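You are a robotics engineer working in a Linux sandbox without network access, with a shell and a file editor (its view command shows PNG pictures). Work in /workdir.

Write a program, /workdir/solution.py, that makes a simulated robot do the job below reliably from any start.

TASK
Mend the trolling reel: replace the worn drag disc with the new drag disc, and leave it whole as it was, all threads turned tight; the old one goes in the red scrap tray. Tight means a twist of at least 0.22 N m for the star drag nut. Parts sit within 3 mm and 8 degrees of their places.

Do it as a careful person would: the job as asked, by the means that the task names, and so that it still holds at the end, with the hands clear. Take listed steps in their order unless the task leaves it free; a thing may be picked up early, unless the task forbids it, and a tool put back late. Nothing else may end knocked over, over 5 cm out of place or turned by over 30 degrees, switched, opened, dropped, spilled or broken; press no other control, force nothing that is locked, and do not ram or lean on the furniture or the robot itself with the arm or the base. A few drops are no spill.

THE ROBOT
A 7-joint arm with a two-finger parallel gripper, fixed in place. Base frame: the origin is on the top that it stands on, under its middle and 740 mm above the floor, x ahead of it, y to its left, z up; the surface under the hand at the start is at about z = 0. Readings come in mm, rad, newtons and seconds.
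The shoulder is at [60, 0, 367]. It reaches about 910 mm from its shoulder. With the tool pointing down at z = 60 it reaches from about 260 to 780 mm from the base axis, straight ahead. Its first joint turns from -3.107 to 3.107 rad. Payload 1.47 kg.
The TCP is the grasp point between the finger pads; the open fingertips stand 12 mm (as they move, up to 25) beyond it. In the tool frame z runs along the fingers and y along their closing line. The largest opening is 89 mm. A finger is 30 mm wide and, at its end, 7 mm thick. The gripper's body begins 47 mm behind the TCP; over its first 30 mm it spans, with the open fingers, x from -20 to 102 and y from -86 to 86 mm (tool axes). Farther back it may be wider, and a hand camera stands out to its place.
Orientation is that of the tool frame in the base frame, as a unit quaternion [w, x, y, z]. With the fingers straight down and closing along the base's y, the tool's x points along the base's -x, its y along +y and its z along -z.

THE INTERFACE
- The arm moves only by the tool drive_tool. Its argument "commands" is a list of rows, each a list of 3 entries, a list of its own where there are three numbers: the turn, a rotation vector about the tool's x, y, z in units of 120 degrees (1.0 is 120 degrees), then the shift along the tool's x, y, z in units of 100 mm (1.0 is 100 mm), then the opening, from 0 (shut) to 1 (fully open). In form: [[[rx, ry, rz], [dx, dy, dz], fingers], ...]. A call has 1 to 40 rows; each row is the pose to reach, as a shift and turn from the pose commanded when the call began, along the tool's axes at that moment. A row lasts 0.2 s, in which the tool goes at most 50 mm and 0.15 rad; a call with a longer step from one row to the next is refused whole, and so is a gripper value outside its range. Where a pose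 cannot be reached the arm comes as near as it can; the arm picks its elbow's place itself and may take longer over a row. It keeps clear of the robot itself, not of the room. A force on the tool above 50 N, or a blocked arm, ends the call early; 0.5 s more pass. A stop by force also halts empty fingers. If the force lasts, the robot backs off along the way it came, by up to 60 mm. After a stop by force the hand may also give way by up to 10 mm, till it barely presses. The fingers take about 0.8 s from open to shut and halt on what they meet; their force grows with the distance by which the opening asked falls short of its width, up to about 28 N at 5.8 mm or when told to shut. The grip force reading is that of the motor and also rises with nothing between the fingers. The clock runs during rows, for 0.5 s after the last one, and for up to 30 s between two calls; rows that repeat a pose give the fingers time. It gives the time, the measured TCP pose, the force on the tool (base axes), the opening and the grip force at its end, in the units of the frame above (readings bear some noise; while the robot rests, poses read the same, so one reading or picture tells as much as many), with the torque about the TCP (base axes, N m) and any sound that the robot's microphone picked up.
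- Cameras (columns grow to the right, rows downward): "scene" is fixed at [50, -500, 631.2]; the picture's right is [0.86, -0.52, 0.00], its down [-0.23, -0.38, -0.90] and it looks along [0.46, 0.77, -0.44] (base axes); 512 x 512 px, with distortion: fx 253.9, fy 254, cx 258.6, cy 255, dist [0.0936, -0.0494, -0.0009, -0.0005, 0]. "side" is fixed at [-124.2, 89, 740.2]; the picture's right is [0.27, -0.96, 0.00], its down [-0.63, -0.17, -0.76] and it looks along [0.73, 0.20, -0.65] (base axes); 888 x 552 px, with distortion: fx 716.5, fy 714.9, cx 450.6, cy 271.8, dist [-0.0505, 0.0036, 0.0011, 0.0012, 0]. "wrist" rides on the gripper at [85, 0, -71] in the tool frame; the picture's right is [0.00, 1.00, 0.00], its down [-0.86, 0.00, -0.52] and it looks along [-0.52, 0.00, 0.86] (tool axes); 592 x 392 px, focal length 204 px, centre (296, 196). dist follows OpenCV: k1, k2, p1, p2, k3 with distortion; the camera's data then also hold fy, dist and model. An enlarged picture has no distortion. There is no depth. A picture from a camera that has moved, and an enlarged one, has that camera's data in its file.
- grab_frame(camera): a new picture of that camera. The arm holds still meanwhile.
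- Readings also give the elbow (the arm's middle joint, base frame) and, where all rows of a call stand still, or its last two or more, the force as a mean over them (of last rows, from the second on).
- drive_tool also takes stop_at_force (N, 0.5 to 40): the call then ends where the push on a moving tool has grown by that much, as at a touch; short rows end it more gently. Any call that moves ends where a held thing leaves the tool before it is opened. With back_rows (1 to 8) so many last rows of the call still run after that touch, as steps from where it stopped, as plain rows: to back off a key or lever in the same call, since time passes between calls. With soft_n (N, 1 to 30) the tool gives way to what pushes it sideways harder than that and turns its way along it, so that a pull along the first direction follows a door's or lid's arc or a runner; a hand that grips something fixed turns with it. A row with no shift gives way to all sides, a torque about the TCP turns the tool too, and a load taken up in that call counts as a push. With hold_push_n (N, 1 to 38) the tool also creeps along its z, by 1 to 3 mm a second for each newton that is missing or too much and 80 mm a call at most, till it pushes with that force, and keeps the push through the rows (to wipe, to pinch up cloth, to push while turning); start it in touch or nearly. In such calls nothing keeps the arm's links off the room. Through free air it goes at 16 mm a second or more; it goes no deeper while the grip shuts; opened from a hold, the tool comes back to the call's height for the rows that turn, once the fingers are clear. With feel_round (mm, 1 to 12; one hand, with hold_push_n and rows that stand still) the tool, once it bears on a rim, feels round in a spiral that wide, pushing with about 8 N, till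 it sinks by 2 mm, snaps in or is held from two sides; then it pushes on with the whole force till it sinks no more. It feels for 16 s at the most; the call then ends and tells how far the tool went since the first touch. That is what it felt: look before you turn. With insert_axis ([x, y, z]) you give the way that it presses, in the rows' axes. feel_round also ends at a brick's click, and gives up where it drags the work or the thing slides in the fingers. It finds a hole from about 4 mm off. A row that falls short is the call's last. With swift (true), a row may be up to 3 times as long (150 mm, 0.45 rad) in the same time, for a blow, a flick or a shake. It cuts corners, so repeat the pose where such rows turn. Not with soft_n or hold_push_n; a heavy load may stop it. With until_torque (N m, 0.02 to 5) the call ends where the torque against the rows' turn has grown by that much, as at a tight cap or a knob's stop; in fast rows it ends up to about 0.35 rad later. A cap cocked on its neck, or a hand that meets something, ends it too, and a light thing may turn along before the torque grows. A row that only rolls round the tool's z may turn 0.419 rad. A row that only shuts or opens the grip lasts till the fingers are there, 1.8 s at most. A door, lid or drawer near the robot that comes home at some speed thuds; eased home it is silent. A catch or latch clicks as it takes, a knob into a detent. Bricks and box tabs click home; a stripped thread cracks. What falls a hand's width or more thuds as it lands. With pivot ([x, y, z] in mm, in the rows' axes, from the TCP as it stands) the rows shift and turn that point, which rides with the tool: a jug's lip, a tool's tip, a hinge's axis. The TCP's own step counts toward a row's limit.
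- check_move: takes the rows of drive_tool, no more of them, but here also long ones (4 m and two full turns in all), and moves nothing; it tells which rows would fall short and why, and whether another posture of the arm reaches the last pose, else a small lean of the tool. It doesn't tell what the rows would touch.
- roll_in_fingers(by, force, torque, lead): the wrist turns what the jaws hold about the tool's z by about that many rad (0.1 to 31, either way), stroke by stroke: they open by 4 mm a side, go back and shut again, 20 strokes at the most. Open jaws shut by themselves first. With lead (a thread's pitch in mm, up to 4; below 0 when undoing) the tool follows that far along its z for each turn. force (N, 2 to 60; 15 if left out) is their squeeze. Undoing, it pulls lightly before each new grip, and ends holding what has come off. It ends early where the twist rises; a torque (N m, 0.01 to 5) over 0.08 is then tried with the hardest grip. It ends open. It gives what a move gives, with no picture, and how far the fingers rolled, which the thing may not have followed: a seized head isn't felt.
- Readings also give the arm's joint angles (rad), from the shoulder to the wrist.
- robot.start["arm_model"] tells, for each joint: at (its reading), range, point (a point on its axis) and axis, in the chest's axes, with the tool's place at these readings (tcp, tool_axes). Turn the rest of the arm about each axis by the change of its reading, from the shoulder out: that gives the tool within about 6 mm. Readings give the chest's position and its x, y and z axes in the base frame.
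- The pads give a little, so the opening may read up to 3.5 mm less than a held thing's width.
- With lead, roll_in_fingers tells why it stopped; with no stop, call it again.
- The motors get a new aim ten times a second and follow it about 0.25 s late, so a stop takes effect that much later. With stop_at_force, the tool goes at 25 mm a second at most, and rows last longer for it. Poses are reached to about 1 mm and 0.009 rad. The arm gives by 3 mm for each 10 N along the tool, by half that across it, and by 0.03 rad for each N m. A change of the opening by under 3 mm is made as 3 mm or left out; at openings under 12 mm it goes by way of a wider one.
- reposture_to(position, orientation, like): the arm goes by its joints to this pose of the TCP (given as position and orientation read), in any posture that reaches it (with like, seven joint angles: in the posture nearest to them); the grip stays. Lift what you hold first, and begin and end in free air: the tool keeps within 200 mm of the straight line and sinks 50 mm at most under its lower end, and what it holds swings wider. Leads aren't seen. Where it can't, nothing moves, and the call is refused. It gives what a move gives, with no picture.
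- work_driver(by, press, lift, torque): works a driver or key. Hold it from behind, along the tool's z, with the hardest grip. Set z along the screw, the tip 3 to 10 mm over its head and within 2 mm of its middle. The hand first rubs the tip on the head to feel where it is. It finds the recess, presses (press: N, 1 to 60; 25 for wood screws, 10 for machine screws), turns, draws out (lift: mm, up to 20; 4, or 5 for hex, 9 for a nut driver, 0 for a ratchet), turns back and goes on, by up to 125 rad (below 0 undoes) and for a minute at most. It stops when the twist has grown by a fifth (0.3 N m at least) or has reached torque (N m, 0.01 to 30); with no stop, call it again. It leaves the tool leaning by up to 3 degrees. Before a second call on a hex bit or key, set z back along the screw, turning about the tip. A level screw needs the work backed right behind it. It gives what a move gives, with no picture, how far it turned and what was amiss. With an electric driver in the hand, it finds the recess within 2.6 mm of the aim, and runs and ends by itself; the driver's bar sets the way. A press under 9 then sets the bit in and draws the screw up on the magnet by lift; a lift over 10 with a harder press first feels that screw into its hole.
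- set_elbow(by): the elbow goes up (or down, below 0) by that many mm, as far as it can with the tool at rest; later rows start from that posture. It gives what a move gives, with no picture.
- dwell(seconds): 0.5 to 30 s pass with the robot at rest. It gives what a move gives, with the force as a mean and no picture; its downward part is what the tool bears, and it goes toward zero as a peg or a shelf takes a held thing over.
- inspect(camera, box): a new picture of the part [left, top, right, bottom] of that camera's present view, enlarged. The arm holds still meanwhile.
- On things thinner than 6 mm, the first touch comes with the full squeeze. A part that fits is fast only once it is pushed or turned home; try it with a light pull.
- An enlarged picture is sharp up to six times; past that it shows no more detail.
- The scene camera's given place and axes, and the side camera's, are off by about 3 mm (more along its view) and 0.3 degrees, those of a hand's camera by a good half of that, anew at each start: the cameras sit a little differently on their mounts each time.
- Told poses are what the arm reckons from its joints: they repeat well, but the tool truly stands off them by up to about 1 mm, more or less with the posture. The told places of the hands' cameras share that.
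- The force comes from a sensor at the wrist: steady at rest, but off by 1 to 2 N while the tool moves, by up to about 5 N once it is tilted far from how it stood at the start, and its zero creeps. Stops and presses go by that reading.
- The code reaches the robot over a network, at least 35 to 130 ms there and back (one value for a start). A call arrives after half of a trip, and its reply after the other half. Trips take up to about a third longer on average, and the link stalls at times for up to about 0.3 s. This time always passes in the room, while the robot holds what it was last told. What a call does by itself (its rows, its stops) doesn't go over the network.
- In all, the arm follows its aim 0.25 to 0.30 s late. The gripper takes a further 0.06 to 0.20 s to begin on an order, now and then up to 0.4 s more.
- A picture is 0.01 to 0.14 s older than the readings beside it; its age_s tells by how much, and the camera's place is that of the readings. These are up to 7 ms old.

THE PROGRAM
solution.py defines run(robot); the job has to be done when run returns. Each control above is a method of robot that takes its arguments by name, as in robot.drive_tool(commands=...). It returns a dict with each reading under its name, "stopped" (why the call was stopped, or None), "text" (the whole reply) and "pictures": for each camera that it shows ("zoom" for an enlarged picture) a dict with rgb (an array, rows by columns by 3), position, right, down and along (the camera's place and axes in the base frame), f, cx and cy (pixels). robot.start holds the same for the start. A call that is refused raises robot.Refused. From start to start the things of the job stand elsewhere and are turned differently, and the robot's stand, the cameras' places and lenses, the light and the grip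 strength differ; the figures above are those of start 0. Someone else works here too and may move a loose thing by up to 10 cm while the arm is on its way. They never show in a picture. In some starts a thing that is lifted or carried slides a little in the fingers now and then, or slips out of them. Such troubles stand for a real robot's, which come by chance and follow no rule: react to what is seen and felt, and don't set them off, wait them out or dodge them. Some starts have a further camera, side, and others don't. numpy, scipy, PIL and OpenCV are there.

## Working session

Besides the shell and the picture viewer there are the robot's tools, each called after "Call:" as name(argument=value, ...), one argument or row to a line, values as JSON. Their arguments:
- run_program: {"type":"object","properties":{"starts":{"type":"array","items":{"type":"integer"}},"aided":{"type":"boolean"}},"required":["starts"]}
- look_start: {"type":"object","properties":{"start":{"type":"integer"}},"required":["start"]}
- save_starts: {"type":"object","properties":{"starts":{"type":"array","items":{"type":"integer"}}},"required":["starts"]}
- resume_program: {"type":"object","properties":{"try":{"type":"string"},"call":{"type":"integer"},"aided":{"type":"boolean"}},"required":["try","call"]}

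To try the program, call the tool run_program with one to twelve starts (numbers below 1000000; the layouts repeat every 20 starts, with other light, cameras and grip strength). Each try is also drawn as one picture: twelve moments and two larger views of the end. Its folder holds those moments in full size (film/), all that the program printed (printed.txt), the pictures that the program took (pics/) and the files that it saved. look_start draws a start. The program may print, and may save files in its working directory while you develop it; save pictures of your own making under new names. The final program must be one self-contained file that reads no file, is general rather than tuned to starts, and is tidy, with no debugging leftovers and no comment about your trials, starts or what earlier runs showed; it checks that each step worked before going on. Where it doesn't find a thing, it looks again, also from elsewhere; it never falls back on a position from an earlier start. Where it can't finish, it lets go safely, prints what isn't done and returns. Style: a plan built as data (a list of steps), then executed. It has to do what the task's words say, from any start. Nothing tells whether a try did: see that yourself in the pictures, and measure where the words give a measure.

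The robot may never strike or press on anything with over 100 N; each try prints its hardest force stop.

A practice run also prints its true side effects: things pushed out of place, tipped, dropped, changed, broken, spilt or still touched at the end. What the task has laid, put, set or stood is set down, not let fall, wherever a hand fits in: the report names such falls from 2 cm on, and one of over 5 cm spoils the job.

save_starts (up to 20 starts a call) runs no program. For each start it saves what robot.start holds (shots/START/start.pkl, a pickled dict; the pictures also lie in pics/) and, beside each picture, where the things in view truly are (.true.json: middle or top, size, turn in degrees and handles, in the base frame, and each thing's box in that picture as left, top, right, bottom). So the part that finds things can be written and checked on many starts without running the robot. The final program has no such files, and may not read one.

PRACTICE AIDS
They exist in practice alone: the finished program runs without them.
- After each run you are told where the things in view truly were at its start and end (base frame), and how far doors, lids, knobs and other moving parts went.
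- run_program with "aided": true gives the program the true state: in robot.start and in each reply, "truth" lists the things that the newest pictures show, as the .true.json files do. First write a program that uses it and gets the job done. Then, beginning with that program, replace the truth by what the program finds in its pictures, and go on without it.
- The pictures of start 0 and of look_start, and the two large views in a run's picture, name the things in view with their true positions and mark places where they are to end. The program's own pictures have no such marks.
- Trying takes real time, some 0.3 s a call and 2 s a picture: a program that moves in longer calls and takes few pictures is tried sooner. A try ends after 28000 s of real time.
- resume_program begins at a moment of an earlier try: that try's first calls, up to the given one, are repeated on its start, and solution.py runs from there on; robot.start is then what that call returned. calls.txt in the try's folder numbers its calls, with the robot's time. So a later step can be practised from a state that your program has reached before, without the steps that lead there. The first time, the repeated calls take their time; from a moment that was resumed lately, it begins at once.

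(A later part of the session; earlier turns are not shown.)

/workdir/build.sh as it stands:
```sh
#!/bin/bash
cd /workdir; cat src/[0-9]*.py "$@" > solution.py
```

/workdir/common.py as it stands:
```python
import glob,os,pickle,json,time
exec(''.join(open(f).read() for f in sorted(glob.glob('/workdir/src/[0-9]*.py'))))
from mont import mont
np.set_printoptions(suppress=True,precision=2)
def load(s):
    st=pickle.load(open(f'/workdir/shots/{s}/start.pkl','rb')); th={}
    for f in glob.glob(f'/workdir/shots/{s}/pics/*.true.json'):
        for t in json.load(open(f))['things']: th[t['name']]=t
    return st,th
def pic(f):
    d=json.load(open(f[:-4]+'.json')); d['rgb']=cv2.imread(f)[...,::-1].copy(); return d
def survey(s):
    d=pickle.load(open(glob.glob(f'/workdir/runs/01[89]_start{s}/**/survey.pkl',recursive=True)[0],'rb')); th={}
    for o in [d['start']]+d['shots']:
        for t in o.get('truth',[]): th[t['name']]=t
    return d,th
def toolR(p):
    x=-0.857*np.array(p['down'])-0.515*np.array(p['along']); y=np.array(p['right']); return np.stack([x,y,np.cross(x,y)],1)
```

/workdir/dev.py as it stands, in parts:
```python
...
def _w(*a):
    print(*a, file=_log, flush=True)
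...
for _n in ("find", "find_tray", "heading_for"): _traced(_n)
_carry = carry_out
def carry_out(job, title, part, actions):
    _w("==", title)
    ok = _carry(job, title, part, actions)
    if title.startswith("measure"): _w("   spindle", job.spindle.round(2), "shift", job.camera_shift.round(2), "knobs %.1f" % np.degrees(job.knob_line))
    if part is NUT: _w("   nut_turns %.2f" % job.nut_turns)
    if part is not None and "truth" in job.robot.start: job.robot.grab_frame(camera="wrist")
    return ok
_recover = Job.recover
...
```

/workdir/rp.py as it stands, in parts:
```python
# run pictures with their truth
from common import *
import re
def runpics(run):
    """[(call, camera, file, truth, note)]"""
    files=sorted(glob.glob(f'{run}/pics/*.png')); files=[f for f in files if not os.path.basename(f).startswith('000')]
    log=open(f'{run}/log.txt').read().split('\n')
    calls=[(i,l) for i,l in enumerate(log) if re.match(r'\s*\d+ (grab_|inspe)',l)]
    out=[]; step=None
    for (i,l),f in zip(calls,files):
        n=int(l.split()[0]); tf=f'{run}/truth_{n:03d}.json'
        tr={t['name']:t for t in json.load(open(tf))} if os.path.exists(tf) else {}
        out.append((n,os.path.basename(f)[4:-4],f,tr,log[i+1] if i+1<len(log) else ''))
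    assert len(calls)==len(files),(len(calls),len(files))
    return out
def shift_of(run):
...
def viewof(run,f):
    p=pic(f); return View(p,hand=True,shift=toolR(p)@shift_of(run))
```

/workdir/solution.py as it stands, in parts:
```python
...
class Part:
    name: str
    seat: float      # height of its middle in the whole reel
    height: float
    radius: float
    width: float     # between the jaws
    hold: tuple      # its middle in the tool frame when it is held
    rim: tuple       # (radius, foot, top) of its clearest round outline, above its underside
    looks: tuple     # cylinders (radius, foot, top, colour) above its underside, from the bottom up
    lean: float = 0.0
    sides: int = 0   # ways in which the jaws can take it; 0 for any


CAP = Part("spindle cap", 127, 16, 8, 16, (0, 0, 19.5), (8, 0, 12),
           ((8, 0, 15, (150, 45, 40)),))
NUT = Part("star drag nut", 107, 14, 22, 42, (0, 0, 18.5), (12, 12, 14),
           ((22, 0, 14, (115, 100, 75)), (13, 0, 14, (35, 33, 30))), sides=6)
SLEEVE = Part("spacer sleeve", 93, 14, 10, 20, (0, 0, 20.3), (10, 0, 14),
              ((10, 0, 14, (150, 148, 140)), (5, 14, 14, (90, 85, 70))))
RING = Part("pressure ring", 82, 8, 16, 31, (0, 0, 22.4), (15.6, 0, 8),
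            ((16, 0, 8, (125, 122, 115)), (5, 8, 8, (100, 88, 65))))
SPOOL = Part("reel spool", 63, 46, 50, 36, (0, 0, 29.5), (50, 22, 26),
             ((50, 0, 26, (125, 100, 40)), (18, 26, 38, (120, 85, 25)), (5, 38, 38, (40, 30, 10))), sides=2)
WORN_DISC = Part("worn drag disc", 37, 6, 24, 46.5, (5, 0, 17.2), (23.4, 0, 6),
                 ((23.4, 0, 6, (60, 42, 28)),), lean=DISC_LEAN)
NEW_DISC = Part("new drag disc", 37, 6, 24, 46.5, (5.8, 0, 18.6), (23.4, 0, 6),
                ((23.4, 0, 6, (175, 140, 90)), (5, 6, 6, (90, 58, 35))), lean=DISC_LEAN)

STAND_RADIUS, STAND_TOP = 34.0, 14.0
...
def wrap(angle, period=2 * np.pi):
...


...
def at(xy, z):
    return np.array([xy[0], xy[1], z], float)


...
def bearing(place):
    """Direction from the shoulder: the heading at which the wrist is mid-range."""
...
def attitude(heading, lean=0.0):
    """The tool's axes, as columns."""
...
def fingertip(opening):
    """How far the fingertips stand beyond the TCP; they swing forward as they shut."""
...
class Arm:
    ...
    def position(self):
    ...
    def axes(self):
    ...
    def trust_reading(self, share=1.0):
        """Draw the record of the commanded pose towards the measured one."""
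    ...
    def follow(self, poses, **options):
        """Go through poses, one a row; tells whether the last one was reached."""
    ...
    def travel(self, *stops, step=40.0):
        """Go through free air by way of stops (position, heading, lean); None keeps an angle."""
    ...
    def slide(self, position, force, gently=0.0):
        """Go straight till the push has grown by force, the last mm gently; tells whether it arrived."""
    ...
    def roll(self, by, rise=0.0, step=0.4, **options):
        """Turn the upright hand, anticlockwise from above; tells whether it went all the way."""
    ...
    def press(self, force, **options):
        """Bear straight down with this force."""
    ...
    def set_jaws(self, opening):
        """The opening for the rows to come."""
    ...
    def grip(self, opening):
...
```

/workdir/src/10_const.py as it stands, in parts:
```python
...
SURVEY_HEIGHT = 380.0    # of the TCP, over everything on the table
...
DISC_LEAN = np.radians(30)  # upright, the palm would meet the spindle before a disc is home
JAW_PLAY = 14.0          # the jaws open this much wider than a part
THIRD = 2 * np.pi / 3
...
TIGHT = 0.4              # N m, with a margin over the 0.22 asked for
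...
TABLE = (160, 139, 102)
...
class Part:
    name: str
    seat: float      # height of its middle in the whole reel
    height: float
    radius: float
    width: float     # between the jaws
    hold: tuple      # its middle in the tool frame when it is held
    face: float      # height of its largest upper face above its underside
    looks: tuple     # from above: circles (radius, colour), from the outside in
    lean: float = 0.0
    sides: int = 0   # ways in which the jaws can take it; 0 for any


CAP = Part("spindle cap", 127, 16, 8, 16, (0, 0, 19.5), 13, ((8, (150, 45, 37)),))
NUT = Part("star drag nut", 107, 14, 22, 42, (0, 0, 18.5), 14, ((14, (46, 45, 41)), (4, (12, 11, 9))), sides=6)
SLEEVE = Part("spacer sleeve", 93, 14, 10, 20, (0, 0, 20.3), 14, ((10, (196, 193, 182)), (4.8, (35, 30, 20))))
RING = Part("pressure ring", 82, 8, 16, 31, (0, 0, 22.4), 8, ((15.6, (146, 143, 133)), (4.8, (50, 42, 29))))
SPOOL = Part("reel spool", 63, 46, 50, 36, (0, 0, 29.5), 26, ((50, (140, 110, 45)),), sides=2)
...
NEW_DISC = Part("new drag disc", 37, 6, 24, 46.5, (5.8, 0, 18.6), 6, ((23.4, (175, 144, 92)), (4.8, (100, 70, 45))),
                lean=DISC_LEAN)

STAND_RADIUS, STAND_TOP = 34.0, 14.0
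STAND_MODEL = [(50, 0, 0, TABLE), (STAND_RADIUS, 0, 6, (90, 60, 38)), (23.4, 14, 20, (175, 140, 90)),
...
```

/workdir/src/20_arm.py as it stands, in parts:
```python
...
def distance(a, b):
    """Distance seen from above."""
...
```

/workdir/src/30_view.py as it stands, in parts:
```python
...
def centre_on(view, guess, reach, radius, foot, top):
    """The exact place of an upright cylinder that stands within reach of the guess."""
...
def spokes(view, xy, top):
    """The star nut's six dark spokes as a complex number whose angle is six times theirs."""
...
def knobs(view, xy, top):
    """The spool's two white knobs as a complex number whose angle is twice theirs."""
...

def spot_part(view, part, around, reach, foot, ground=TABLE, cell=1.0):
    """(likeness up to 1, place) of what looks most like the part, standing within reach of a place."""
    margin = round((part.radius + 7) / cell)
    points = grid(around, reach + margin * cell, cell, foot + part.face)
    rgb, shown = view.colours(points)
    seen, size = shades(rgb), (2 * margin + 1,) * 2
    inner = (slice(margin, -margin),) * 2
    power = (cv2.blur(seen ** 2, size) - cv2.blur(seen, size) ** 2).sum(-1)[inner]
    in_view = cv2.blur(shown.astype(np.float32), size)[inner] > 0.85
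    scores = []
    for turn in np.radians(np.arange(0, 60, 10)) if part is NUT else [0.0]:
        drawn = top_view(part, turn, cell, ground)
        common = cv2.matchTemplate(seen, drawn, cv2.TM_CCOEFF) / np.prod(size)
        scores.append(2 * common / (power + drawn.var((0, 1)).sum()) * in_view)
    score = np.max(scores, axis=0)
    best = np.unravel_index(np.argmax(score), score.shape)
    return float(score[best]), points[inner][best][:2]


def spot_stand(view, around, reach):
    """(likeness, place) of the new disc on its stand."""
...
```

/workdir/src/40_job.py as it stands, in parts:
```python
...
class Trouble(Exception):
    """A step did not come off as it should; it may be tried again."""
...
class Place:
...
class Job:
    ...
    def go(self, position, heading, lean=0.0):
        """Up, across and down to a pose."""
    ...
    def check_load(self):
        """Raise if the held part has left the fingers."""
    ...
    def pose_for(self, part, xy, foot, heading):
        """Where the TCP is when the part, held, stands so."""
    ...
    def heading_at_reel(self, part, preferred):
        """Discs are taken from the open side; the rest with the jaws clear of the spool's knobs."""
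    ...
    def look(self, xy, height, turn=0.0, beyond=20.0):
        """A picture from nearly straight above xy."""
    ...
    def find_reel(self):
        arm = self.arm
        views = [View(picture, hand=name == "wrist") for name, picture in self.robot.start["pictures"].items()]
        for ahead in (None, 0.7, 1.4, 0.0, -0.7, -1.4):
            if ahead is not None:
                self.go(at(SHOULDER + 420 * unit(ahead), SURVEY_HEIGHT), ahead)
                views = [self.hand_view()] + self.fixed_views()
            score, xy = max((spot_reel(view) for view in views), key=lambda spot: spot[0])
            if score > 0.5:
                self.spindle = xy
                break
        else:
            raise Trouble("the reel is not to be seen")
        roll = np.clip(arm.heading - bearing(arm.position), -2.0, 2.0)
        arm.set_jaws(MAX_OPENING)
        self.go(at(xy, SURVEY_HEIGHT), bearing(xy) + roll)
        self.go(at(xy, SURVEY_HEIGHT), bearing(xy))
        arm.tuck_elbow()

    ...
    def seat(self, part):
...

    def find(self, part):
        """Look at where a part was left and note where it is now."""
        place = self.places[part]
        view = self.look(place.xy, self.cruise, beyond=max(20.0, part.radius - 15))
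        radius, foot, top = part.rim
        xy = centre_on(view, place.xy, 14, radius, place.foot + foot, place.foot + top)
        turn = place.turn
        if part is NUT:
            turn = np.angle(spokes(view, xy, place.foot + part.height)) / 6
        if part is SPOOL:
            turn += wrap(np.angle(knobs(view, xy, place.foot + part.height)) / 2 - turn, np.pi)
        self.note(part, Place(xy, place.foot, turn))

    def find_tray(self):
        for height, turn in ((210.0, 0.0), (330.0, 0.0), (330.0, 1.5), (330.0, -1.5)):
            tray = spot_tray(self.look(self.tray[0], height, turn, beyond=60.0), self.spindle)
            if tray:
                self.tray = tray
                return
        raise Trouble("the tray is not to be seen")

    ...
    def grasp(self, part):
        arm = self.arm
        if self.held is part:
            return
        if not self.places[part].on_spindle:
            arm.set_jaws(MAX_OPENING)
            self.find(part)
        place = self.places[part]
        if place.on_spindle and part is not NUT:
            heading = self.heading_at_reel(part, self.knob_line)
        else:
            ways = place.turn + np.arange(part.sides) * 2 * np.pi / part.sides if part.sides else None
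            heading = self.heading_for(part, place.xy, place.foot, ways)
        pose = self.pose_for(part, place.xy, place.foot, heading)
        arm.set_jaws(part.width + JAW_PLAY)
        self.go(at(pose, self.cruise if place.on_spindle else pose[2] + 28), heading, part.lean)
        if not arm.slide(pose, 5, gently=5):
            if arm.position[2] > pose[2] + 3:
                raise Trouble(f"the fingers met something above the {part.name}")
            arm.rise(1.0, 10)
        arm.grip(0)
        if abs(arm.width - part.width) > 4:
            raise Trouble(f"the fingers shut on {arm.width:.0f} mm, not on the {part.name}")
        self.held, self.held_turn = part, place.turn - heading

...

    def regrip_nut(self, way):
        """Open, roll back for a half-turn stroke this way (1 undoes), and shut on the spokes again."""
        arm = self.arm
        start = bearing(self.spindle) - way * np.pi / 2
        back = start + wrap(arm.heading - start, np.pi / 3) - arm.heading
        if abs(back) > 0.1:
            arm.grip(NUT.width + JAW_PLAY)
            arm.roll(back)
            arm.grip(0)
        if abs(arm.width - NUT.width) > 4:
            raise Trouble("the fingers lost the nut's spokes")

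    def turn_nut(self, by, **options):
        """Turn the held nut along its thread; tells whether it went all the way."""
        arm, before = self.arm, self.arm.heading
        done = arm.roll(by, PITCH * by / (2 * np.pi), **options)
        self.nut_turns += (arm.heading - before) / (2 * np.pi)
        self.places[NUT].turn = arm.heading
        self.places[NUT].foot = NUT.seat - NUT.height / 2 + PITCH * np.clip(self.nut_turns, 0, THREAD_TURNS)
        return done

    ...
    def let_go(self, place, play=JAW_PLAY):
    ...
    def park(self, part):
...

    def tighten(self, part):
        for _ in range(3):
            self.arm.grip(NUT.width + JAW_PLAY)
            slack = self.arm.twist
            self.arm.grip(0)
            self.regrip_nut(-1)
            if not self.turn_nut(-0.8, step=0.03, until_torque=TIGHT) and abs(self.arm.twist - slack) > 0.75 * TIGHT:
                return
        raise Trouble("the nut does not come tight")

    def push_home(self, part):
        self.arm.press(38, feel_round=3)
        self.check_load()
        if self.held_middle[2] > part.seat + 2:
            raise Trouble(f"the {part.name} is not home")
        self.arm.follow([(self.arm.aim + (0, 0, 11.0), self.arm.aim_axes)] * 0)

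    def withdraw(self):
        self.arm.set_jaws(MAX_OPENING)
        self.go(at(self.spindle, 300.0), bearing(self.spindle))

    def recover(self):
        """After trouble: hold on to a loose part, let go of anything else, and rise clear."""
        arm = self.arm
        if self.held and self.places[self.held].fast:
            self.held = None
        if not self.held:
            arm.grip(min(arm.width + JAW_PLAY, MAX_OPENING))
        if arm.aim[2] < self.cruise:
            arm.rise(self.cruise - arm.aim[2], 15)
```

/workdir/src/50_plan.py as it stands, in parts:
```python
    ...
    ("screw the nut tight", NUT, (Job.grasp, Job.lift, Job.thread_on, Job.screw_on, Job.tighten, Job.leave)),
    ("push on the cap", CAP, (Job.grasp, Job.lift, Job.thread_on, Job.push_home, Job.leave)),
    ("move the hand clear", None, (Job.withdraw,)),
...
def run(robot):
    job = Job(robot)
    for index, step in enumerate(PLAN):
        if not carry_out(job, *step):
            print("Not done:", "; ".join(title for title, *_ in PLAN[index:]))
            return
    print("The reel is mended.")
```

```bash
cd /workdir && cat > t8.py <<'EOF'
from rp import *
import sys
runs=sorted(sum((glob.glob(f'runs/{a}*') for a in sys.argv[1:]),[]))
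for run in runs:
    print(run,shift_of(run))
    seen=set()
    for n_,cam,f,tr,note in runpics(run):
        if 'FOUND' not in note: continue
        v=viewof(run,f)
        p=[p for p in (CAP,NUT,SLEEVE,RING,SPOOL,NEW_DISC) if p.name in note][0]
        t=tr[p.name]; c=np.array(t['centre']); foot=t['foot_top_z'][0]
        if distance(c,v.origin)>60 or p in seen: continue
        seen.add(p)
        g=(116,81,51) if p is NEW_DISC else TABLE
        sc,xy=spot_part(v,p,c+0.3,9,foot,g,0.5)
        r=p.looks[0][0]
        e2=centre_on(v,xy,12 if p is SPOOL else 1.5,r,foot+(22 if p is SPOOL else 0),foot+p.face)
        top=foot+(38 if p is SPOOL else 10 if p is NEW_DISC else p.face)
        e3=centre_on(v,e2,3,4 if p is NUT else 5,top,top)
        print('  %-14s %.2f ncc'%(p.name,sc),xy-c[:2],'rim',e2-c[:2],'hole',e3-c[:2],'cam',(v.origin-c)[:2].round())
EOF
python3 t8.py 020
```

```text
runs/020_start0 [-1.06  0.35  0.  ]
  new drag disc  0.47 ncc [-0.7  1.3] rim [-1.   1.3] hole [-0.6  1.2] cam [16.  9.]
  reel spool     0.61 ncc [-0.7  7.3] rim [-0.5  1.5] hole [-0.8  1.4] cam [34.  7.]
  pressure ring  0.78 ncc [-0.2  0.3] rim [-0.3  0.5] hole [-0.2  0.5] cam [19.  4.]
  spacer sleeve  0.86 ncc [-0.2  1.3] rim [-0.4  1.5] hole [-0.1  1.5] cam [20.  7.]
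  star drag nut  0.84 ncc [-0.7  1.8] rim [0.7 0.9] hole [-0.5  0.4] cam [16.  7.]
runs/020_start10 [-0.47 -0.9   0.  ]
  new drag disc  0.48 ncc [-0.2  0.3] rim [0.1 0. ] hole [0.  0.3] cam [10. 19.]
  reel spool     0.58 ncc [7.3 2.8] rim [-0.1 -0.7] hole [-0.3 -0.6] cam [ 3. 33.]
  pressure ring  0.79 ncc [0.3 0.3] rim [0.5 0.3] hole [0.4 0.2] cam [ 0. 18.]
  spacer sleeve  0.82 ncc [-0.2  0.8] rim [-0.2  0.3] hole [-0.4  0.5] cam [ 5. 20.]
  star drag nut  0.81 ncc [1.3 1.3] rim [ 1.3 -0.1] hole [-0.6 -0.1] cam [ 1. 18.]
runs/020_start19 [-0.61  0.76  0.  ]
  new drag disc  0.40 ncc [-0.7  0.3] rim [-0.9  0.3] hole [-0.5  0.1] cam [16.  8.]
  reel spool     0.61 ncc [0.3 4.8] rim [1.  1.6] hole [-0.   0.4] cam [34.  5.]
  pressure ring  0.81 ncc [-0.7  0.3] rim [-1.   0.6] hole [-1.   0.5] cam [16. -1.]
  spacer sleeve  0.81 ncc [-0.2 -0.2] rim [-0.6 -0.1] hole [-0.3 -0.1] cam [18.  8.]
  star drag nut  0.86 ncc [-0.2  1.3] rim [0.2 1.6] hole [0.2 0.3] cam [19.  2.]
runs/020_start3 [-0.28 -2.35  0.  ]
  new drag disc  0.48 ncc [-0.2  0.3] rim [-0.5  0.1] hole [-0.6 -0. ] cam [  6. -14.]
  reel spool     0.61 ncc [5.8 0.8] rim [0.2 0. ] hole [0.5 0.1] cam [  0. -35.]
  pressure ring  0.82 ncc [-0.2  0.8] rim [-0.2  0.6] hole [-0.2  0.7] cam [ 12. -16.]
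  spacer sleeve  0.90 ncc [-0.7  0.8] rim [-0.6  1. ] hole [-0.6  0.8] cam [  5. -18.]
  star drag nut  0.81 ncc [1.3 0.8] rim [ 0.1 -1. ] hole [-0.8  0.3] cam [18. -7.]
runs/020_start5 [ 0.37 -1.69  0.  ]
  new drag disc  0.44 ncc [-0.2 -0.2] rim [-0.5 -0.2] hole [ 0.  -0.2] cam [17. 15.]
  reel spool     0.62 ncc [-4.7  9.3] rim [0.3 1.1] hole [ 0.  -0.5] cam [ 3. 34.]
  pressure ring  0.85 ncc [-0.7 -0.7] rim [-0.7 -0.6] hole [-0.6 -0.6] cam [20.  4.]
  spacer sleeve  0.85 ncc [-0.7 -0.2] rim [-1.  -0.3] hole [-0.8 -0.3] cam [19.  7.]
  star drag nut  0.81 ncc [-1.7  0.8] rim [-3.2 -1.2] hole [-0.8 -1. ] cam [ 5. 17.]
runs/020_start6 [ 0.61 -0.48  0.  ]
  new drag disc  0.44 ncc [-0.2  0.3] rim [0.1 0.4] hole [0.4 0.5] cam [ 5. 20.]
  reel spool     0.58 ncc [-4.7  2.8] rim [ 0.4 -0.4] hole [ 0.2 -0.3] cam [22. 28.]
  pressure ring  0.80 ncc [ 0.3 -0.2] rim [-0.1 -0.2] hole [ 0.1 -0.3] cam [10. 18.]
  spacer sleeve  0.90 ncc [0.3 0.3] rim [-0.1  0. ] hole [0.1 0.3] cam [ 9. 20.]
  star drag nut  0.83 ncc [-1.7  0.8] rim [-1.7  0.1] hole [-0.1 -0.1] cam [ 6. 19.]
```

```bash
cd /workdir && cat > moved.py <<'EOF'
import glob,json,sys,numpy as np
for run in sorted(sum((glob.glob(f'runs/{a}*') for a in sys.argv[1:]),[])):
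    hist={}
    for f in sorted(glob.glob(run+'/truth_*.json')):
        for t in json.load(open(f)):
            if 'centre' not in t: continue
            c=np.array(t['centre']); h=hist.setdefault(t['name'],[])
            if c[2]<30 and (not h or np.linalg.norm(h[-1][1]-c)>4): h.append((int(f[-8:-5]),c,t['tilt']))
    print(run[5:],'; '.join(k+' '+' -> '.join('%d:%s%s'%(n,c.astype(int).tolist(),' t%d'%t if t>3 else '') for n,c,t in h) for k,h in hist.items() if len(h)>1))
EOF
python3 moved.py 020
```

```text
020_start0 reel spool 126:[556, 94, 23] -> 166:[554, 99, 23]; star drag nut 96:[318, 111, 7] -> 225:[372, 97, 7]
020_start10 
020_start19 
020_start3 
020_start5 
020_start6 
```

```bash
cd /workdir && python3 - <<'EOF'
s=open('src/10_const.py').read()
a=s.index('    face: float'); b=s.index('STAND_RADIUS')
s=s[:a]+'''    rim: tuple       # (radius, foot, top) of its clearest round outline, above its underside
    face: float      # height of its largest upper face above its underside
    looks: tuple     # from above: circles (radius, colour), from the outside in
    lean: float = 0.0
    sides: int = 0   # ways in which the jaws can take it; 0 for any


CAP = Part("spindle cap", 127, 16, 8, 16, (0, 0, 19.5), (8, 0, 12), 13, ((8, (150, 45, 37)),))
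NUT = Part("star drag nut", 107, 14, 22, 42, (0, 0, 18.5), (4, 14, 14), 14,
           ((14, (46, 45, 41)), (4, (12, 11, 9))), sides=6)
SLEEVE = Part("spacer sleeve", 93, 14, 10, 20, (0, 0, 20.3), (5, 14, 14), 14,
              ((10, (196, 193, 182)), (4.8, (35, 30, 20))))
RING = Part("pressure ring", 82, 8, 16, 31, (0, 0, 22.4), (5, 8, 8), 8,
            ((15.6, (146, 143, 133)), (4.8, (50, 42, 29))))
SPOOL = Part("reel spool", 63, 46, 50, 36, (0, 0, 29.5), (5, 38, 38), 26, ((50, (140, 110, 45)),), sides=2)
WORN_DISC = Part("worn drag disc", 37, 6, 24, 46.5, (5, 0, 17.2), (23.4, 0, 6), 6,
                 ((23.4, (80, 70, 60)), (4.8, (60, 45, 30))), lean=DISC_LEAN)
NEW_DISC = Part("new drag disc", 37, 6, 24, 46.5, (5.8, 0, 18.6), (23.4, 0, 6), 6,
                ((23.4, (175, 144, 92)), (4.8, (100, 70, 45))), lean=DISC_LEAN)

'''+s[b:]
open('src/10_const.py','w').write(s)

s=open('src/40_job.py').read()
a=s.index('    def find(self, part):'); b=s.index('    def find_tray')
s=s[:a]+'''    def spot(self, view, part, around, reach):
        """(likeness, place) of the part in a picture."""
        foot = self.places[part].foot
        if foot == STAND_TOP:
            return spot_stand(view, around, reach + 20)
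        others = [xy for name, (xy, *_) in self.bench.things.items() if name != part.name]
        return spot_part(view, part, around, reach, foot, others)

    def search(self, part, around):
        """Places where the part may be, from ever more pictures."""
        yield around
        for height, turn, reach in ((260.0, 0.0, 150), (260.0, THIRD, 200), (260.0, -THIRD, 200),
                                    (SURVEY_HEIGHT, 0.0, 350), (SURVEY_HEIGHT, 2.0, 350), (SURVEY_HEIGHT, -2.0, 350)):
            score, xy = self.spot(self.look(around, height, turn, beyond=60.0), part, around, reach)
            if score > 0.4:
                yield xy

    def find(self, part):
        """Note exactly where a loose part stands."""
        place = self.places[part]
        for guess in self.search(part, place.xy):
            view = self.look(guess, self.cruise, beyond=max(20.0, part.radius - 15))
            score, xy = self.spot(view, part, guess, 25)
            if score > (0.5 if part is SPOOL else 0.6):
                break
        else:
            raise Trouble(f"the {part.name} is not to be seen")
        radius, foot, top = part.rim
        xy = centre_on(view, xy, 12 if part is SPOOL else 3, radius, place.foot + foot, place.foot + top)
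        turn = place.turn
        if part is NUT:
            turn = np.angle(spokes(view, xy, place.foot + part.height)) / 6
        if part is SPOOL:
            turn += wrap(np.angle(knobs(view, xy, place.foot + part.height)) / 2 - turn, np.pi)
        self.note(part, Place(xy, place.foot, turn))

'''+s[b:]
s=s.replace('''            raise Trouble(f"the fingers shut on {arm.width:.0f} mm''','''            raise Trouble(f"the fingers shut on {arm.width:.0f} mm''').replace("if abs(arm.width - part.width) > 4:","if abs(arm.width - part.width) > 3:")
a=s.index('    def regrip_nut'); b=s.index('    def turn_nut')
s=s[:a]+'''    def regrip_nut(self, way):
        """Open, roll back for a half-turn stroke this way (1 undoes), and shut on the spokes again.

        Gives the twist that the sensor read while the jaws were open.
        """
        arm, place = self.arm, self.places[NUT]
        start = bearing(self.spindle) - way * np.pi / 2
        arm.grip(NUT.width + JAW_PLAY)
        arm.roll(start + wrap(place.turn - start, np.pi / 3) - arm.heading)
        pose = self.pose_for(NUT, self.spindle, place.foot, arm.heading)
        if np.linalg.norm(pose - arm.position) > 1.5:
            arm.trust_reading()
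            arm.follow([(pose, attitude(arm.heading))] * 2)
        slack = arm.twist
        arm.grip(0)
        if abs(arm.width - NUT.width) > 3:
            raise Trouble("the fingers lost the nut's spokes")
        return slack

'''+s[b:]
s=s.replace('''        arm = self.arm
        rise = self.cruise - arm.aim[2] if''','''        arm = self.arm
        if self.places[part].fast:
            return
        rise = self.cruise - arm.aim[2] if''')
s=s.replace('''        arm = self.arm
        heading = self.heading_at_reel(part, self.knob_line - self.held_turn)
''','''        arm = self.arm
        if self.places[part].fast:
            return
        heading = self.heading_at_reel(part, self.knob_line - self.held_turn)
''')
a=s.index('    def tighten'); b=s.index('    def withdraw')
s=s[:a]+'''    def tighten(self, part):
        """Turn on in small steps till the twist, read at rest, is enough."""
        slack = self.regrip_nut(-1)
        for _ in range(30):
            self.turn_nut(-0.05)
            if slack - self.arm.twist > TIGHT:
                return
        raise Trouble("the nut does not come tight")

    def push_home(self, part):
        """Push the held cap on, then press it down with the shut fingertips and feel how high it stands."""
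        arm = self.arm
        arm.press(20, feel_round=3)
        arm.press(38)
        arm.press(2)
        self.check_load()
        self.let_go(self.seat(part))
        arm.set_jaws(0)
        top = at(self.spindle, part.seat + part.height / 2 + fingertip(0))
        self.go(top + (0, 0, 16), arm.heading)
        arm.slide(top - (0, 0, 6), 3, gently=16)
        arm.press(38)
        arm.press(38)
        arm.press(2)
        proud = arm.position[2] - top[2]
        arm.travel((top + (0, 0, 16), None, None))
        if abs(proud) > 2.5:
            raise Trouble(f"the {part.name} stands {proud:.0f} mm above its seat")

'''+s[b:]
s+='''
    def give_up(self):
        """Set down what is held and move clear."""
        for _ in range(2):
            with suppress(Trouble, self.robot.Refused):
                if self.held:
                    self.park(self.held)
                self.withdraw()
                return
            self.recover()
'''
open('src/40_job.py','w').write(s)

s=open('src/30_view.py').read()
s=s.replace('''def spot_part(view, part, around, reach, foot, ground=TABLE, cell=1.0):
    """(likeness up to 1, place) of what looks most like the part, standing within reach of a place."""
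''','''def spot_part(view, part, around, reach, foot, others=(), ground=TABLE, cell=1.0):
    """(likeness up to 1, place) of what looks most like the part, near a place and not at other places."""
''').replace('''> 0.85
''','''> 0.85
    for xy in others:
        in_view &= distance(points[inner], xy) > 12
''')
open('src/30_view.py','w').write(s)
s=open('src/50_plan.py').read()
s=s.replace("Job.push_home, Job.leave)","Job.push_home)").replace('''            print("Not done:"''','''            job.give_up()
            print("Not done:"''')
open('src/50_plan.py','w').write(s)

s=open('dev.py').read()
s=s.replace('''_carry = carry_out''','''_go = Job.go
def _go2(self, position, heading, lean=0.0):
    _go(self, position, heading, lean)
    if self.held and "truth" in self.robot.start:
        o = self.robot.grab_frame(camera="wrist")
        for t in o["truth"]:
            if t["name"] == self.held.name:
                _w("   INHAND", self.held.name, (self.arm.axes.T @ (np.array(t["centre"]) - self.arm.position) - self.held.hold).round(1), "tilt", t["tilt"])
Job.go = _go2
_carry = carry_out''')
s=s.replace('''    if part is not None and "truth" in job.robot.start: job.robot.grab_frame(camera="wrist")\n''','')
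open('dev.py','w').write(s)
EOF
./build.sh dev.py && python3 -c "import ast;ast.parse(open('solution.py').read())"
```

```text
(no output)
```

Call:
run_program(
  starts=[0,1,2,4,7,8,9,11,12,13,14,15],
  aided=true,
)

```text
start 0: the program ran to its end; ended at 747 s after 436 calls; force stops 0; side effects: none; picture: runs/021_start0/film.png
truly, at the start (base frame, mm): new drag disc middle [502.0, 216.0, 17.0], turned -30.0 degrees; reel spool middle [380.0, 285.0, 63.0], turned 0.0 degrees; pressure ring middle [380.0, 285.0, 82.0], turned 0.0 degrees; spacer sleeve middle [380.0, 285.0, 93.0], turned 0.0 degrees; star drag nut middle [380.0, 285.0, 107.0], turned 0.0 degrees; spindle cap middle [380.0, 285.0, 127.0], turned 0.0 degrees; red scrap tray inside top [692.0, 269.0, 4.0], turned -23.0 degrees; leaflet middle [480.0, 503.0, 133.0], turned -16.0 degrees
truly, at the end (base frame, mm): new drag disc middle [380.0, 285.0, 37.0], turned -32.0 degrees; reel spool middle [380.0, 285.0, 63.0], turned -1.0 degrees; pressure ring middle [380.0, 285.0, 82.0], turned -1.0 degrees; spacer sleeve middle [380.0, 285.0, 93.0], turned -2.0 degrees; star drag nut middle [380.0, 285.0, 107.0], turned -5.0 degrees; spindle cap middle [213.0, 333.0, 8.0], turned 79.0 degrees; worn drag disc middle [693.0, 272.0, 7.0], turned 69.0 degrees; red scrap tray inside top [692.0, 269.0, 4.0], turned -23.0 degrees; leaflet middle [480.0, 503.0, 133.0], turned -16.0 degrees; peg stand middle [502.0, 216.0, 12.0], turned -30.0 degrees; red scrap tray middle [692.0, 269.0, 11.0], turned -23.0 degrees
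screw the nut tight: the nut does not come tight
screw the nut tight: the nut does not come tight
screw the nut tight: the nut does not come tight
screw the nut tight: the nut does not come tight
Not done: screw the nut tight; push on the cap; move the hand clear

start 1: the program ran to its end; ended at 689 s after 433 calls; force stops 0; side effects: none; picture: runs/021_start1/film.png
truly, at the start (base frame, mm): new drag disc middle [536.0, 239.0, 17.0], turned 3.0 degrees; reel spool middle [330.0, 285.0, 63.0], turned 0.0 degrees; pressure ring middle [330.0, 285.0, 82.0], turned 0.0 degrees; spacer sleeve middle [330.0, 285.0, 93.0], turned 0.0 degrees; star drag nut middle [330.0, 285.0, 107.0], turned 0.0 degrees; spindle cap middle [330.0, 285.0, 127.0], turned 0.0 degrees; red scrap tray inside top [667.0, 361.0, 4.0], turned -3.0 degrees; peg stand middle [536.0, 239.0, 12.0], turned 3.0 degrees; leaflet middle [352.0, 506.0, 133.0], turned 1.0 degrees
truly, at the end (base frame, mm): new drag disc middle [330.0, 285.0, 37.0], turned 52.0 degrees; reel spool middle [331.0, 285.0, 63.0], turned -1.0 degrees; pressure ring middle [330.0, 285.0, 82.0], turned -1.0 degrees; spacer sleeve middle [330.0, 285.0, 93.0], turned -2.0 degrees; star drag nut middle [330.0, 285.0, 107.0], turned 6.0 degrees; spindle cap middle [426.0, 142.0, 8.0], turned 21.0 degrees; worn drag disc middle [667.0, 365.0, 7.0], turned 116.0 degrees; red scrap tray inside top [667.0, 361.0, 4.0], turned -3.0 degrees; leaflet middle [352.0, 506.0, 133.0], turned 1.0 degrees; peg stand middle [536.0, 239.0, 12.0], turned 3.0 degrees
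screw the nut tight: the nut does not come tight
screw the nut tight: the nut does not come tight
screw the nut tight: the nut does not come tight
screw the nut tight: the nut does not come tight
Not done: screw the nut tight; push on the cap; move the hand clear

start 2: the program ran to its end; ended at 655 s after 397 calls; force stops 0; side effects: none; picture: runs/021_start2/film.png
truly, at the start (base frame, mm): new drag disc middle [274.0, -542.0, 17.0], turned -85.0 degrees; reel spool middle [285.0, -330.0, 63.0], turned -90.0 degrees; pressure ring middle [285.0, -330.0, 82.0], turned -90.0 degrees; spacer sleeve middle [285.0, -330.0, 93.0], turned -90.0 degrees; star drag nut middle [285.0, -330.0, 107.0], turned -90.0 degrees; spindle cap middle [285.0, -330.0, 127.0], turned -90.0 degrees; red scrap tray inside top [214.0, -694.0, 4.0], turned -76.0 degrees
truly, at the end (base frame, mm): new drag disc middle [284.0, -330.0, 37.0], turned -177.0 degrees; reel spool middle [285.0, -330.0, 63.0], turned -91.0 degrees; pressure ring middle [285.0, -330.0, 82.0], turned -91.0 degrees; spacer sleeve middle [285.0, -330.0, 93.0], turned -92.0 degrees; star drag nut middle [285.0, -330.0, 107.0], turned -79.0 degrees; spindle cap middle [141.0, -427.0, 8.0], turned -79.0 degrees; worn drag disc middle [213.0, -695.0, 7.0], turned -169.0 degrees; red scrap tray inside top [214.0, -694.0, 4.0], turned -76.0 degrees; leaflet middle [507.0, -312.0, 133.0], turned -79.0 degrees; peg stand middle [274.0, -542.0, 12.0], turned -85.0 degrees
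screw the nut tight: the fingers shut on 0 mm, not on the star drag nut
screw the nut tight: the nut does not come tight
screw the nut tight: the nut does not come tight
screw the nut tight: the nut does not come tight
Not done: screw the nut tight; push on the cap; move the hand clear

start 4: the program ran to its end; ended at 282 s after 144 calls; force stops 0; side effects: none; picture: runs/021_start4/film.png
truly, at the start (base frame, mm): new drag disc middle [511.0, 120.0, 17.0], turned -12.0 degrees; reel spool middle [330.0, 185.0, 63.0], turned 0.0 degrees; pressure ring middle [330.0, 185.0, 82.0], turned 0.0 degrees; spacer sleeve middle [330.0, 185.0, 93.0], turned 0.0 degrees; star drag nut middle [330.0, 185.0, 107.0], turned 0.0 degrees; spindle cap middle [330.0, 185.0, 127.0], turned 0.0 degrees; red scrap tray inside top [663.0, 278.0, 4.0], turned 15.0 degrees; peg stand middle [511.0, 120.0, 12.0], turned -12.0 degrees
truly, at the end (base frame, mm): 
take off the pressure ring: the pressure ring slipped out of the fingers
take off the pressure ring: the fingers met something above the pressure ring
take off the pressure ring: the fingers met something above the pressure ring
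take off the pressure ring: the fingers met something above the pressure ring
Not done: take off the pressure ring; take off the spool; put the worn disc in the tray; fit the new disc; fit the spool; fit the pressure ring; fit the sleeve; screw the nut tight; push on the cap; move the hand clear

start 7: the program ran to its end; ended at 698 s after 406 calls; force stops 0; side effects: none; picture: runs/021_start7/film.png
truly, at the start (base frame, mm): new drag disc middle [502.0, 336.0, 17.0], turned -18.0 degrees; reel spool middle [330.0, 285.0, 63.0], turned 0.0 degrees; pressure ring middle [330.0, 285.0, 82.0], turned 0.0 degrees; spacer sleeve middle [330.0, 285.0, 93.0], turned 0.0 degrees; star drag nut middle [330.0, 285.0, 107.0], turned 0.0 degrees; spindle cap middle [330.0, 285.0, 127.0], turned 0.0 degrees; red scrap tray inside top [695.0, 225.0, 4.0], turned 14.0 degrees; leaflet middle [263.0, 551.0, 133.0], turned 6.0 degrees; peg stand middle [502.0, 336.0, 12.0], turned -18.0 degrees
truly, at the end (base frame, mm): new drag disc middle [330.0, 285.0, 37.0], turned 77.0 degrees; reel spool middle [330.0, 285.0, 63.0], turned 0.0 degrees; pressure ring middle [330.0, 285.0, 82.0], turned 0.0 degrees; spacer sleeve middle [330.0, 285.0, 93.0], turned -2.0 degrees; star drag nut middle [330.0, 285.0, 107.0], turned 12.0 degrees; spindle cap middle [427.0, 141.0, 8.0], turned 21.0 degrees; worn drag disc middle [695.0, 229.0, 7.0], turned 72.0 degrees; red scrap tray inside top [696.0, 225.0, 4.0], turned 14.0 degrees; leaflet middle [263.0, 551.0, 133.0], turned 6.0 degrees; peg stand middle [502.0, 336.0, 12.0], turned -18.0 degrees
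screw the nut tight: the fingers shut on 0 mm, not on the star drag nut
screw the nut tight: the nut does not come tight
screw the nut tight: the nut does not come tight
screw the nut tight: the nut does not come tight
Not done: screw the nut tight; push on the cap; move the hand clear

start 8: the program ran to its end; ended at 691 s after 424 calls; force stops 0; side effects: none; picture: runs/021_start8/film.png
truly, at the start (base frame, mm): new drag disc middle [499.0, 121.0, 17.0], turned 32.0 degrees; reel spool middle [330.0, 185.0, 63.0], turned 0.0 degrees; pressure ring middle [330.0, 185.0, 82.0], turned 0.0 degrees; spacer sleeve middle [330.0, 185.0, 93.0], turned 0.0 degrees; star drag nut middle [330.0, 185.0, 107.0], turned 0.0 degrees; spindle cap middle [330.0, 185.0, 127.0], turned 0.0 degrees; red scrap tray inside top [674.0, 105.0, 4.0], turned 8.0 degrees; leaflet middle [405.0, 458.0, 133.0], turned 2.0 degrees; peg stand middle [499.0, 121.0, 12.0], turned 32.0 degrees
truly, at the end (base frame, mm): new drag disc middle [330.0, 185.0, 37.0], turned -24.0 degrees; reel spool middle [330.0, 185.0, 63.0], turned -1.0 degrees; pressure ring middle [330.0, 185.0, 82.0], turned -1.0 degrees; spacer sleeve middle [330.0, 185.0, 93.0], turned -2.0 degrees; star drag nut middle [330.0, 185.0, 107.0], turned 5.0 degrees; spindle cap middle [426.0, 41.0, 8.0], turned 6.0 degrees; worn drag disc middle [674.0, 109.0, 7.0], turned 81.0 degrees; red scrap tray inside top [674.0, 105.0, 4.0], turned 8.0 degrees; peg stand middle [499.0, 121.0, 12.0], turned 32.0 degrees; leaflet middle [405.0, 458.0, 133.0], turned 2.0 degrees
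screw the nut tight: the nut does not come tight
screw the nut tight: the nut does not come tight
screw the nut tight: the nut does not come tight
screw the nut tight: the nut does not come tight
Not done: screw the nut tight; push on the cap; move the hand clear

start 9: the program ran to its end; ended at 686 s after 431 calls; force stops 0; side effects: none; picture: runs/021_start9/film.png
truly, at the start (base frame, mm): new drag disc middle [499.0, 171.0, 17.0], turned 12.0 degrees; reel spool middle [330.0, 235.0, 63.0], turned 0.0 degrees; pressure ring middle [330.0, 235.0, 82.0], turned 0.0 degrees; spacer sleeve middle [330.0, 235.0, 93.0], turned 0.0 degrees; star drag nut middle [330.0, 235.0, 107.0], turned 0.0 degrees; spindle cap middle [330.0, 235.0, 127.0], turned 0.0 degrees; red scrap tray inside top [705.0, 286.0, 4.0], turned 9.0 degrees; leaflet middle [459.0, 490.0, 133.0], turned -5.0 degrees; peg stand middle [499.0, 171.0, 12.0], turned 12.0 degrees
truly, at the end (base frame, mm): reel spool middle [330.0, 235.0, 63.0], turned -1.0 degrees; pressure ring middle [331.0, 235.0, 82.0], turned -1.0 degrees; spacer sleeve middle [330.0, 235.0, 93.0], turned -1.0 degrees; star drag nut middle [330.0, 235.0, 107.0], turned -6.0 degrees; spindle cap middle [426.0, 91.0, 8.0], turned 14.0 degrees; worn drag disc middle [705.0, 289.0, 7.0], turned 89.0 degrees; red scrap tray inside top [705.0, 286.0, 4.0], turned 9.0 degrees; peg stand middle [499.0, 171.0, 12.0], turned 12.0 degrees; leaflet middle [459.0, 490.0, 133.0], turned -5.0 degrees
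screw the nut tight: the nut does not come tight
screw the nut tight: the nut does not come tight
screw the nut tight: the nut does not come tight
screw the nut tight: the nut does not come tight
Not done: screw the nut tight; push on the cap; move the hand clear

start 11: the program ran to its end; ended at 718 s after 433 calls; force stops 0; side effects: none; picture: runs/021_start11/film.png
truly, at the start (base frame, mm): new drag disc middle [496.0, 332.0, 17.0], turned -27.0 degrees; reel spool middle [330.0, 285.0, 63.0], turned 0.0 degrees; pressure ring middle [330.0, 285.0, 82.0], turned 0.0 degrees; spacer sleeve middle [330.0, 285.0, 93.0], turned 0.0 degrees; star drag nut middle [330.0, 285.0, 107.0], turned 0.0 degrees; spindle cap middle [330.0, 285.0, 127.0], turned 0.0 degrees; red scrap tray inside top [665.0, 301.0, 4.0], turned 3.0 degrees; leaflet middle [348.0, 523.0, 133.0], turned -9.0 degrees; peg stand middle [496.0, 332.0, 12.0], turned -27.0 degrees
truly, at the end (base frame, mm): new drag disc middle [330.0, 285.0, 37.0], turned 28.0 degrees; reel spool middle [330.0, 285.0, 63.0], turned -2.0 degrees; pressure ring middle [331.0, 285.0, 82.0], turned -1.0 degrees; spacer sleeve middle [330.0, 285.0, 93.0], turned -1.0 degrees; star drag nut middle [330.0, 285.0, 107.0], turned -6.0 degrees; spindle cap middle [427.0, 141.0, 8.0], turned 21.0 degrees; worn drag disc middle [666.0, 304.0, 7.0], turned 90.0 degrees; red scrap tray inside top [665.0, 301.0, 4.0], turned 3.0 degrees; leaflet middle [348.0, 523.0, 133.0], turned -9.0 degrees; peg stand middle [496.0, 332.0, 12.0], turned -27.0 degrees; red scrap tray middle [665.0, 301.0, 11.0], turned 3.0 degrees
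screw the nut tight: the nut does not come tight
screw the nut tight: the nut does not come tight
screw the nut tight: the nut does not come tight
screw the nut tight: the nut does not come tight
Not done: screw the nut tight; push on the cap; move the hand clear

start 12: the program ran to its end; ended at 741 s after 439 calls; force stops 0; side effects: none; picture: runs/021_start12/film.png
truly, at the start (base frame, mm): new drag disc middle [512.0, 275.0, 17.0], turned -29.0 degrees; reel spool middle [330.0, 285.0, 63.0], turned 0.0 degrees; pressure ring middle [330.0, 285.0, 82.0], turned 0.0 degrees; spacer sleeve middle [330.0, 285.0, 93.0], turned 0.0 degrees; star drag nut middle [330.0, 285.0, 107.0], turned 0.0 degrees; spindle cap middle [330.0, 285.0, 127.0], turned 0.0 degrees; red scrap tray inside top [635.0, 281.0, 4.0], turned -8.0 degrees
truly, at the end (base frame, mm): new drag disc middle [330.0, 285.0, 37.0], turned -120.0 degrees; reel spool middle [330.0, 285.0, 63.0], turned -1.0 degrees; pressure ring middle [330.0, 285.0, 82.0], turned -1.0 degrees; spacer sleeve middle [330.0, 285.0, 93.0], turned -2.0 degrees; star drag nut middle [330.0, 285.0, 107.0], turned 4.0 degrees; spindle cap middle [426.0, 141.0, 8.0], turned 21.0 degrees; worn drag disc middle [636.0, 285.0, 7.0], turned 89.0 degrees; red scrap tray inside top [635.0, 281.0, 4.0], turned -8.0 degrees; leaflet middle [263.0, 494.0, 133.0], turned 3.0 degrees; peg stand middle [512.0, 275.0, 12.0], turned -29.0 degrees; red scrap tray middle [635.0, 281.0, 11.0], turned -8.0 degrees
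fit the spool: the reel spool slipped out of the fingers
screw the nut tight: the nut does not come tight
screw the nut tight: the nut does not come tight
screw the nut tight: the nut does not come tight
screw the nut tight: the nut does not come tight
Not done: screw the nut tight; push on the cap; move the hand clear

start 13: the program ran to its end; ended at 705 s after 427 calls; force stops 0; side effects: none; picture: runs/021_start13/film.png
truly, at the start (base frame, mm): new drag disc middle [487.0, 164.0, 17.0], turned 36.0 degrees; reel spool middle [330.0, 235.0, 63.0], turned 0.0 degrees; pressure ring middle [330.0, 235.0, 82.0], turned 0.0 degrees; spacer sleeve middle [330.0, 235.0, 93.0], turned 0.0 degrees; star drag nut middle [330.0, 235.0, 107.0], turned 0.0 degrees; spindle cap middle [330.0, 235.0, 127.0], turned 0.0 degrees; red scrap tray inside top [709.0, 217.0, 4.0], turned 31.0 degrees; leaflet middle [419.0, 447.0, 133.0], turned -8.0 degrees
truly, at the end (base frame, mm): new drag disc middle [330.0, 235.0, 37.0], turned -31.0 degrees; reel spool middle [330.0, 235.0, 63.0], turned -1.0 degrees; pressure ring middle [330.0, 235.0, 82.0], turned -2.0 degrees; spacer sleeve middle [330.0, 235.0, 93.0], turned -2.0 degrees; star drag nut middle [330.0, 235.0, 107.0], turned 15.0 degrees; spindle cap middle [426.0, 91.0, 8.0], turned 14.0 degrees; worn drag disc middle [710.0, 216.0, 7.0], turned -40.0 degrees; red scrap tray inside top [709.0, 217.0, 4.0], turned 31.0 degrees; leaflet middle [419.0, 447.0, 133.0], turned -8.0 degrees; peg stand middle [487.0, 164.0, 12.0], turned 36.0 degrees
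screw the nut tight: the nut does not come tight
screw the nut tight: the nut does not come tight
screw the nut tight: the nut does not come tight
screw the nut tight: the nut does not come tight
Not done: screw the nut tight; push on the cap; move the hand clear

start 14: the program ran to its end; ended at 716 s after 433 calls; force stops 0; side effects: none; picture: runs/021_start14/film.png
truly, at the start (base frame, mm): new drag disc middle [551.0, -446.0, 17.0], turned -33.0 degrees; reel spool middle [435.0, -315.0, 63.0], turned -45.0 degrees; pressure ring middle [435.0, -315.0, 82.0], turned -45.0 degrees; spacer sleeve middle [435.0, -315.0, 93.0], turned -45.0 degrees; star drag nut middle [435.0, -315.0, 107.0], turned -45.0 degrees; spindle cap middle [435.0, -315.0, 127.0], turned -45.0 degrees; red scrap tray inside top [435.0, -517.0, 4.0], turned -78.0 degrees; leaflet middle [517.0, -77.0, 133.0], turned -39.0 degrees
truly, at the end (base frame, mm): new drag disc middle [435.0, -314.0, 37.0], turned -137.0 degrees; reel spool middle [435.0, -315.0, 63.0], turned -46.0 degrees; pressure ring middle [435.0, -314.0, 82.0], turned -46.0 degrees; spacer sleeve middle [435.0, -314.0, 93.0], turned -26.0 degrees; star drag nut middle [435.0, -315.0, 107.0], turned -28.0 degrees; spindle cap middle [291.0, -410.0, 8.0], turned -61.0 degrees; worn drag disc middle [437.0, -516.0, 7.0], turned 8.0 degrees; red scrap tray inside top [435.0, -517.0, 4.0], turned -78.0 degrees; leaflet middle [517.0, -77.0, 133.0], turned -39.0 degrees; peg stand middle [551.0, -446.0, 12.0], turned -33.0 degrees; red scrap tray middle [435.0, -517.0, 11.0], turned -78.0 degrees
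screw the nut tight: the nut does not come tight
screw the nut tight: the nut does not come tight
screw the nut tight: the nut does not come tight
screw the nut tight: the nut does not come tight
Not done: screw the nut tight; push on the cap; move the hand clear

start 15: the program ran to its end; ended at 264 s after 127 calls; force stops 0; side effects: reel star is still touched; picture: runs/021_start15/film.png
truly, at the start (base frame, mm): new drag disc middle [455.0, 239.0, 17.0], turned -21.0 degrees; reel spool middle [280.0, 285.0, 63.0], turned 0.0 degrees; pressure ring middle [280.0, 285.0, 82.0], turned 0.0 degrees; spacer sleeve middle [280.0, 285.0, 93.0], turned 0.0 degrees; star drag nut middle [280.0, 285.0, 107.0], turned 0.0 degrees; spindle cap middle [280.0, 285.0, 127.0], turned 0.0 degrees; red scrap tray inside top [623.0, 312.0, 4.0], turned -33.0 degrees; leaflet middle [180.0, 497.0, 133.0], turned 2.0 degrees; peg stand middle [455.0, 239.0, 12.0], turned -21.0 degrees
truly, at the end (base frame, mm): new drag disc middle [455.0, 239.0, 17.0], turned -21.0 degrees; reel spool middle [280.0, 285.0, 63.0], turned 0.0 degrees; pressure ring middle [280.0, 285.0, 82.0], turned 0.0 degrees; spacer sleeve middle [280.0, 285.0, 93.0], turned 0.0 degrees; star drag nut middle [540.0, 174.0, 201.0], turned 80.0 degrees; spindle cap middle [376.0, 141.0, 8.0], turned 7.0 degrees; red scrap tray inside top [623.0, 312.0, 4.0], turned -33.0 degrees; peg stand middle [455.0, 239.0, 12.0], turned -21.0 degrees; red scrap tray middle [623.0, 312.0, 11.0], turned -33.0 degrees
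take off the nut: the table is not clear there
take off the nut: the table is not clear there
take off the nut: the table is not clear there
take off the nut: the table is not clear there
Not done: take off the nut; take off the sleeve; take off the pressure ring; take off the spool; put the worn disc in the tray; fit the new disc; fit the spool; fit the pressure ring; fit the sleeve; screw the nut tight; push on the cap; move the hand clear
```

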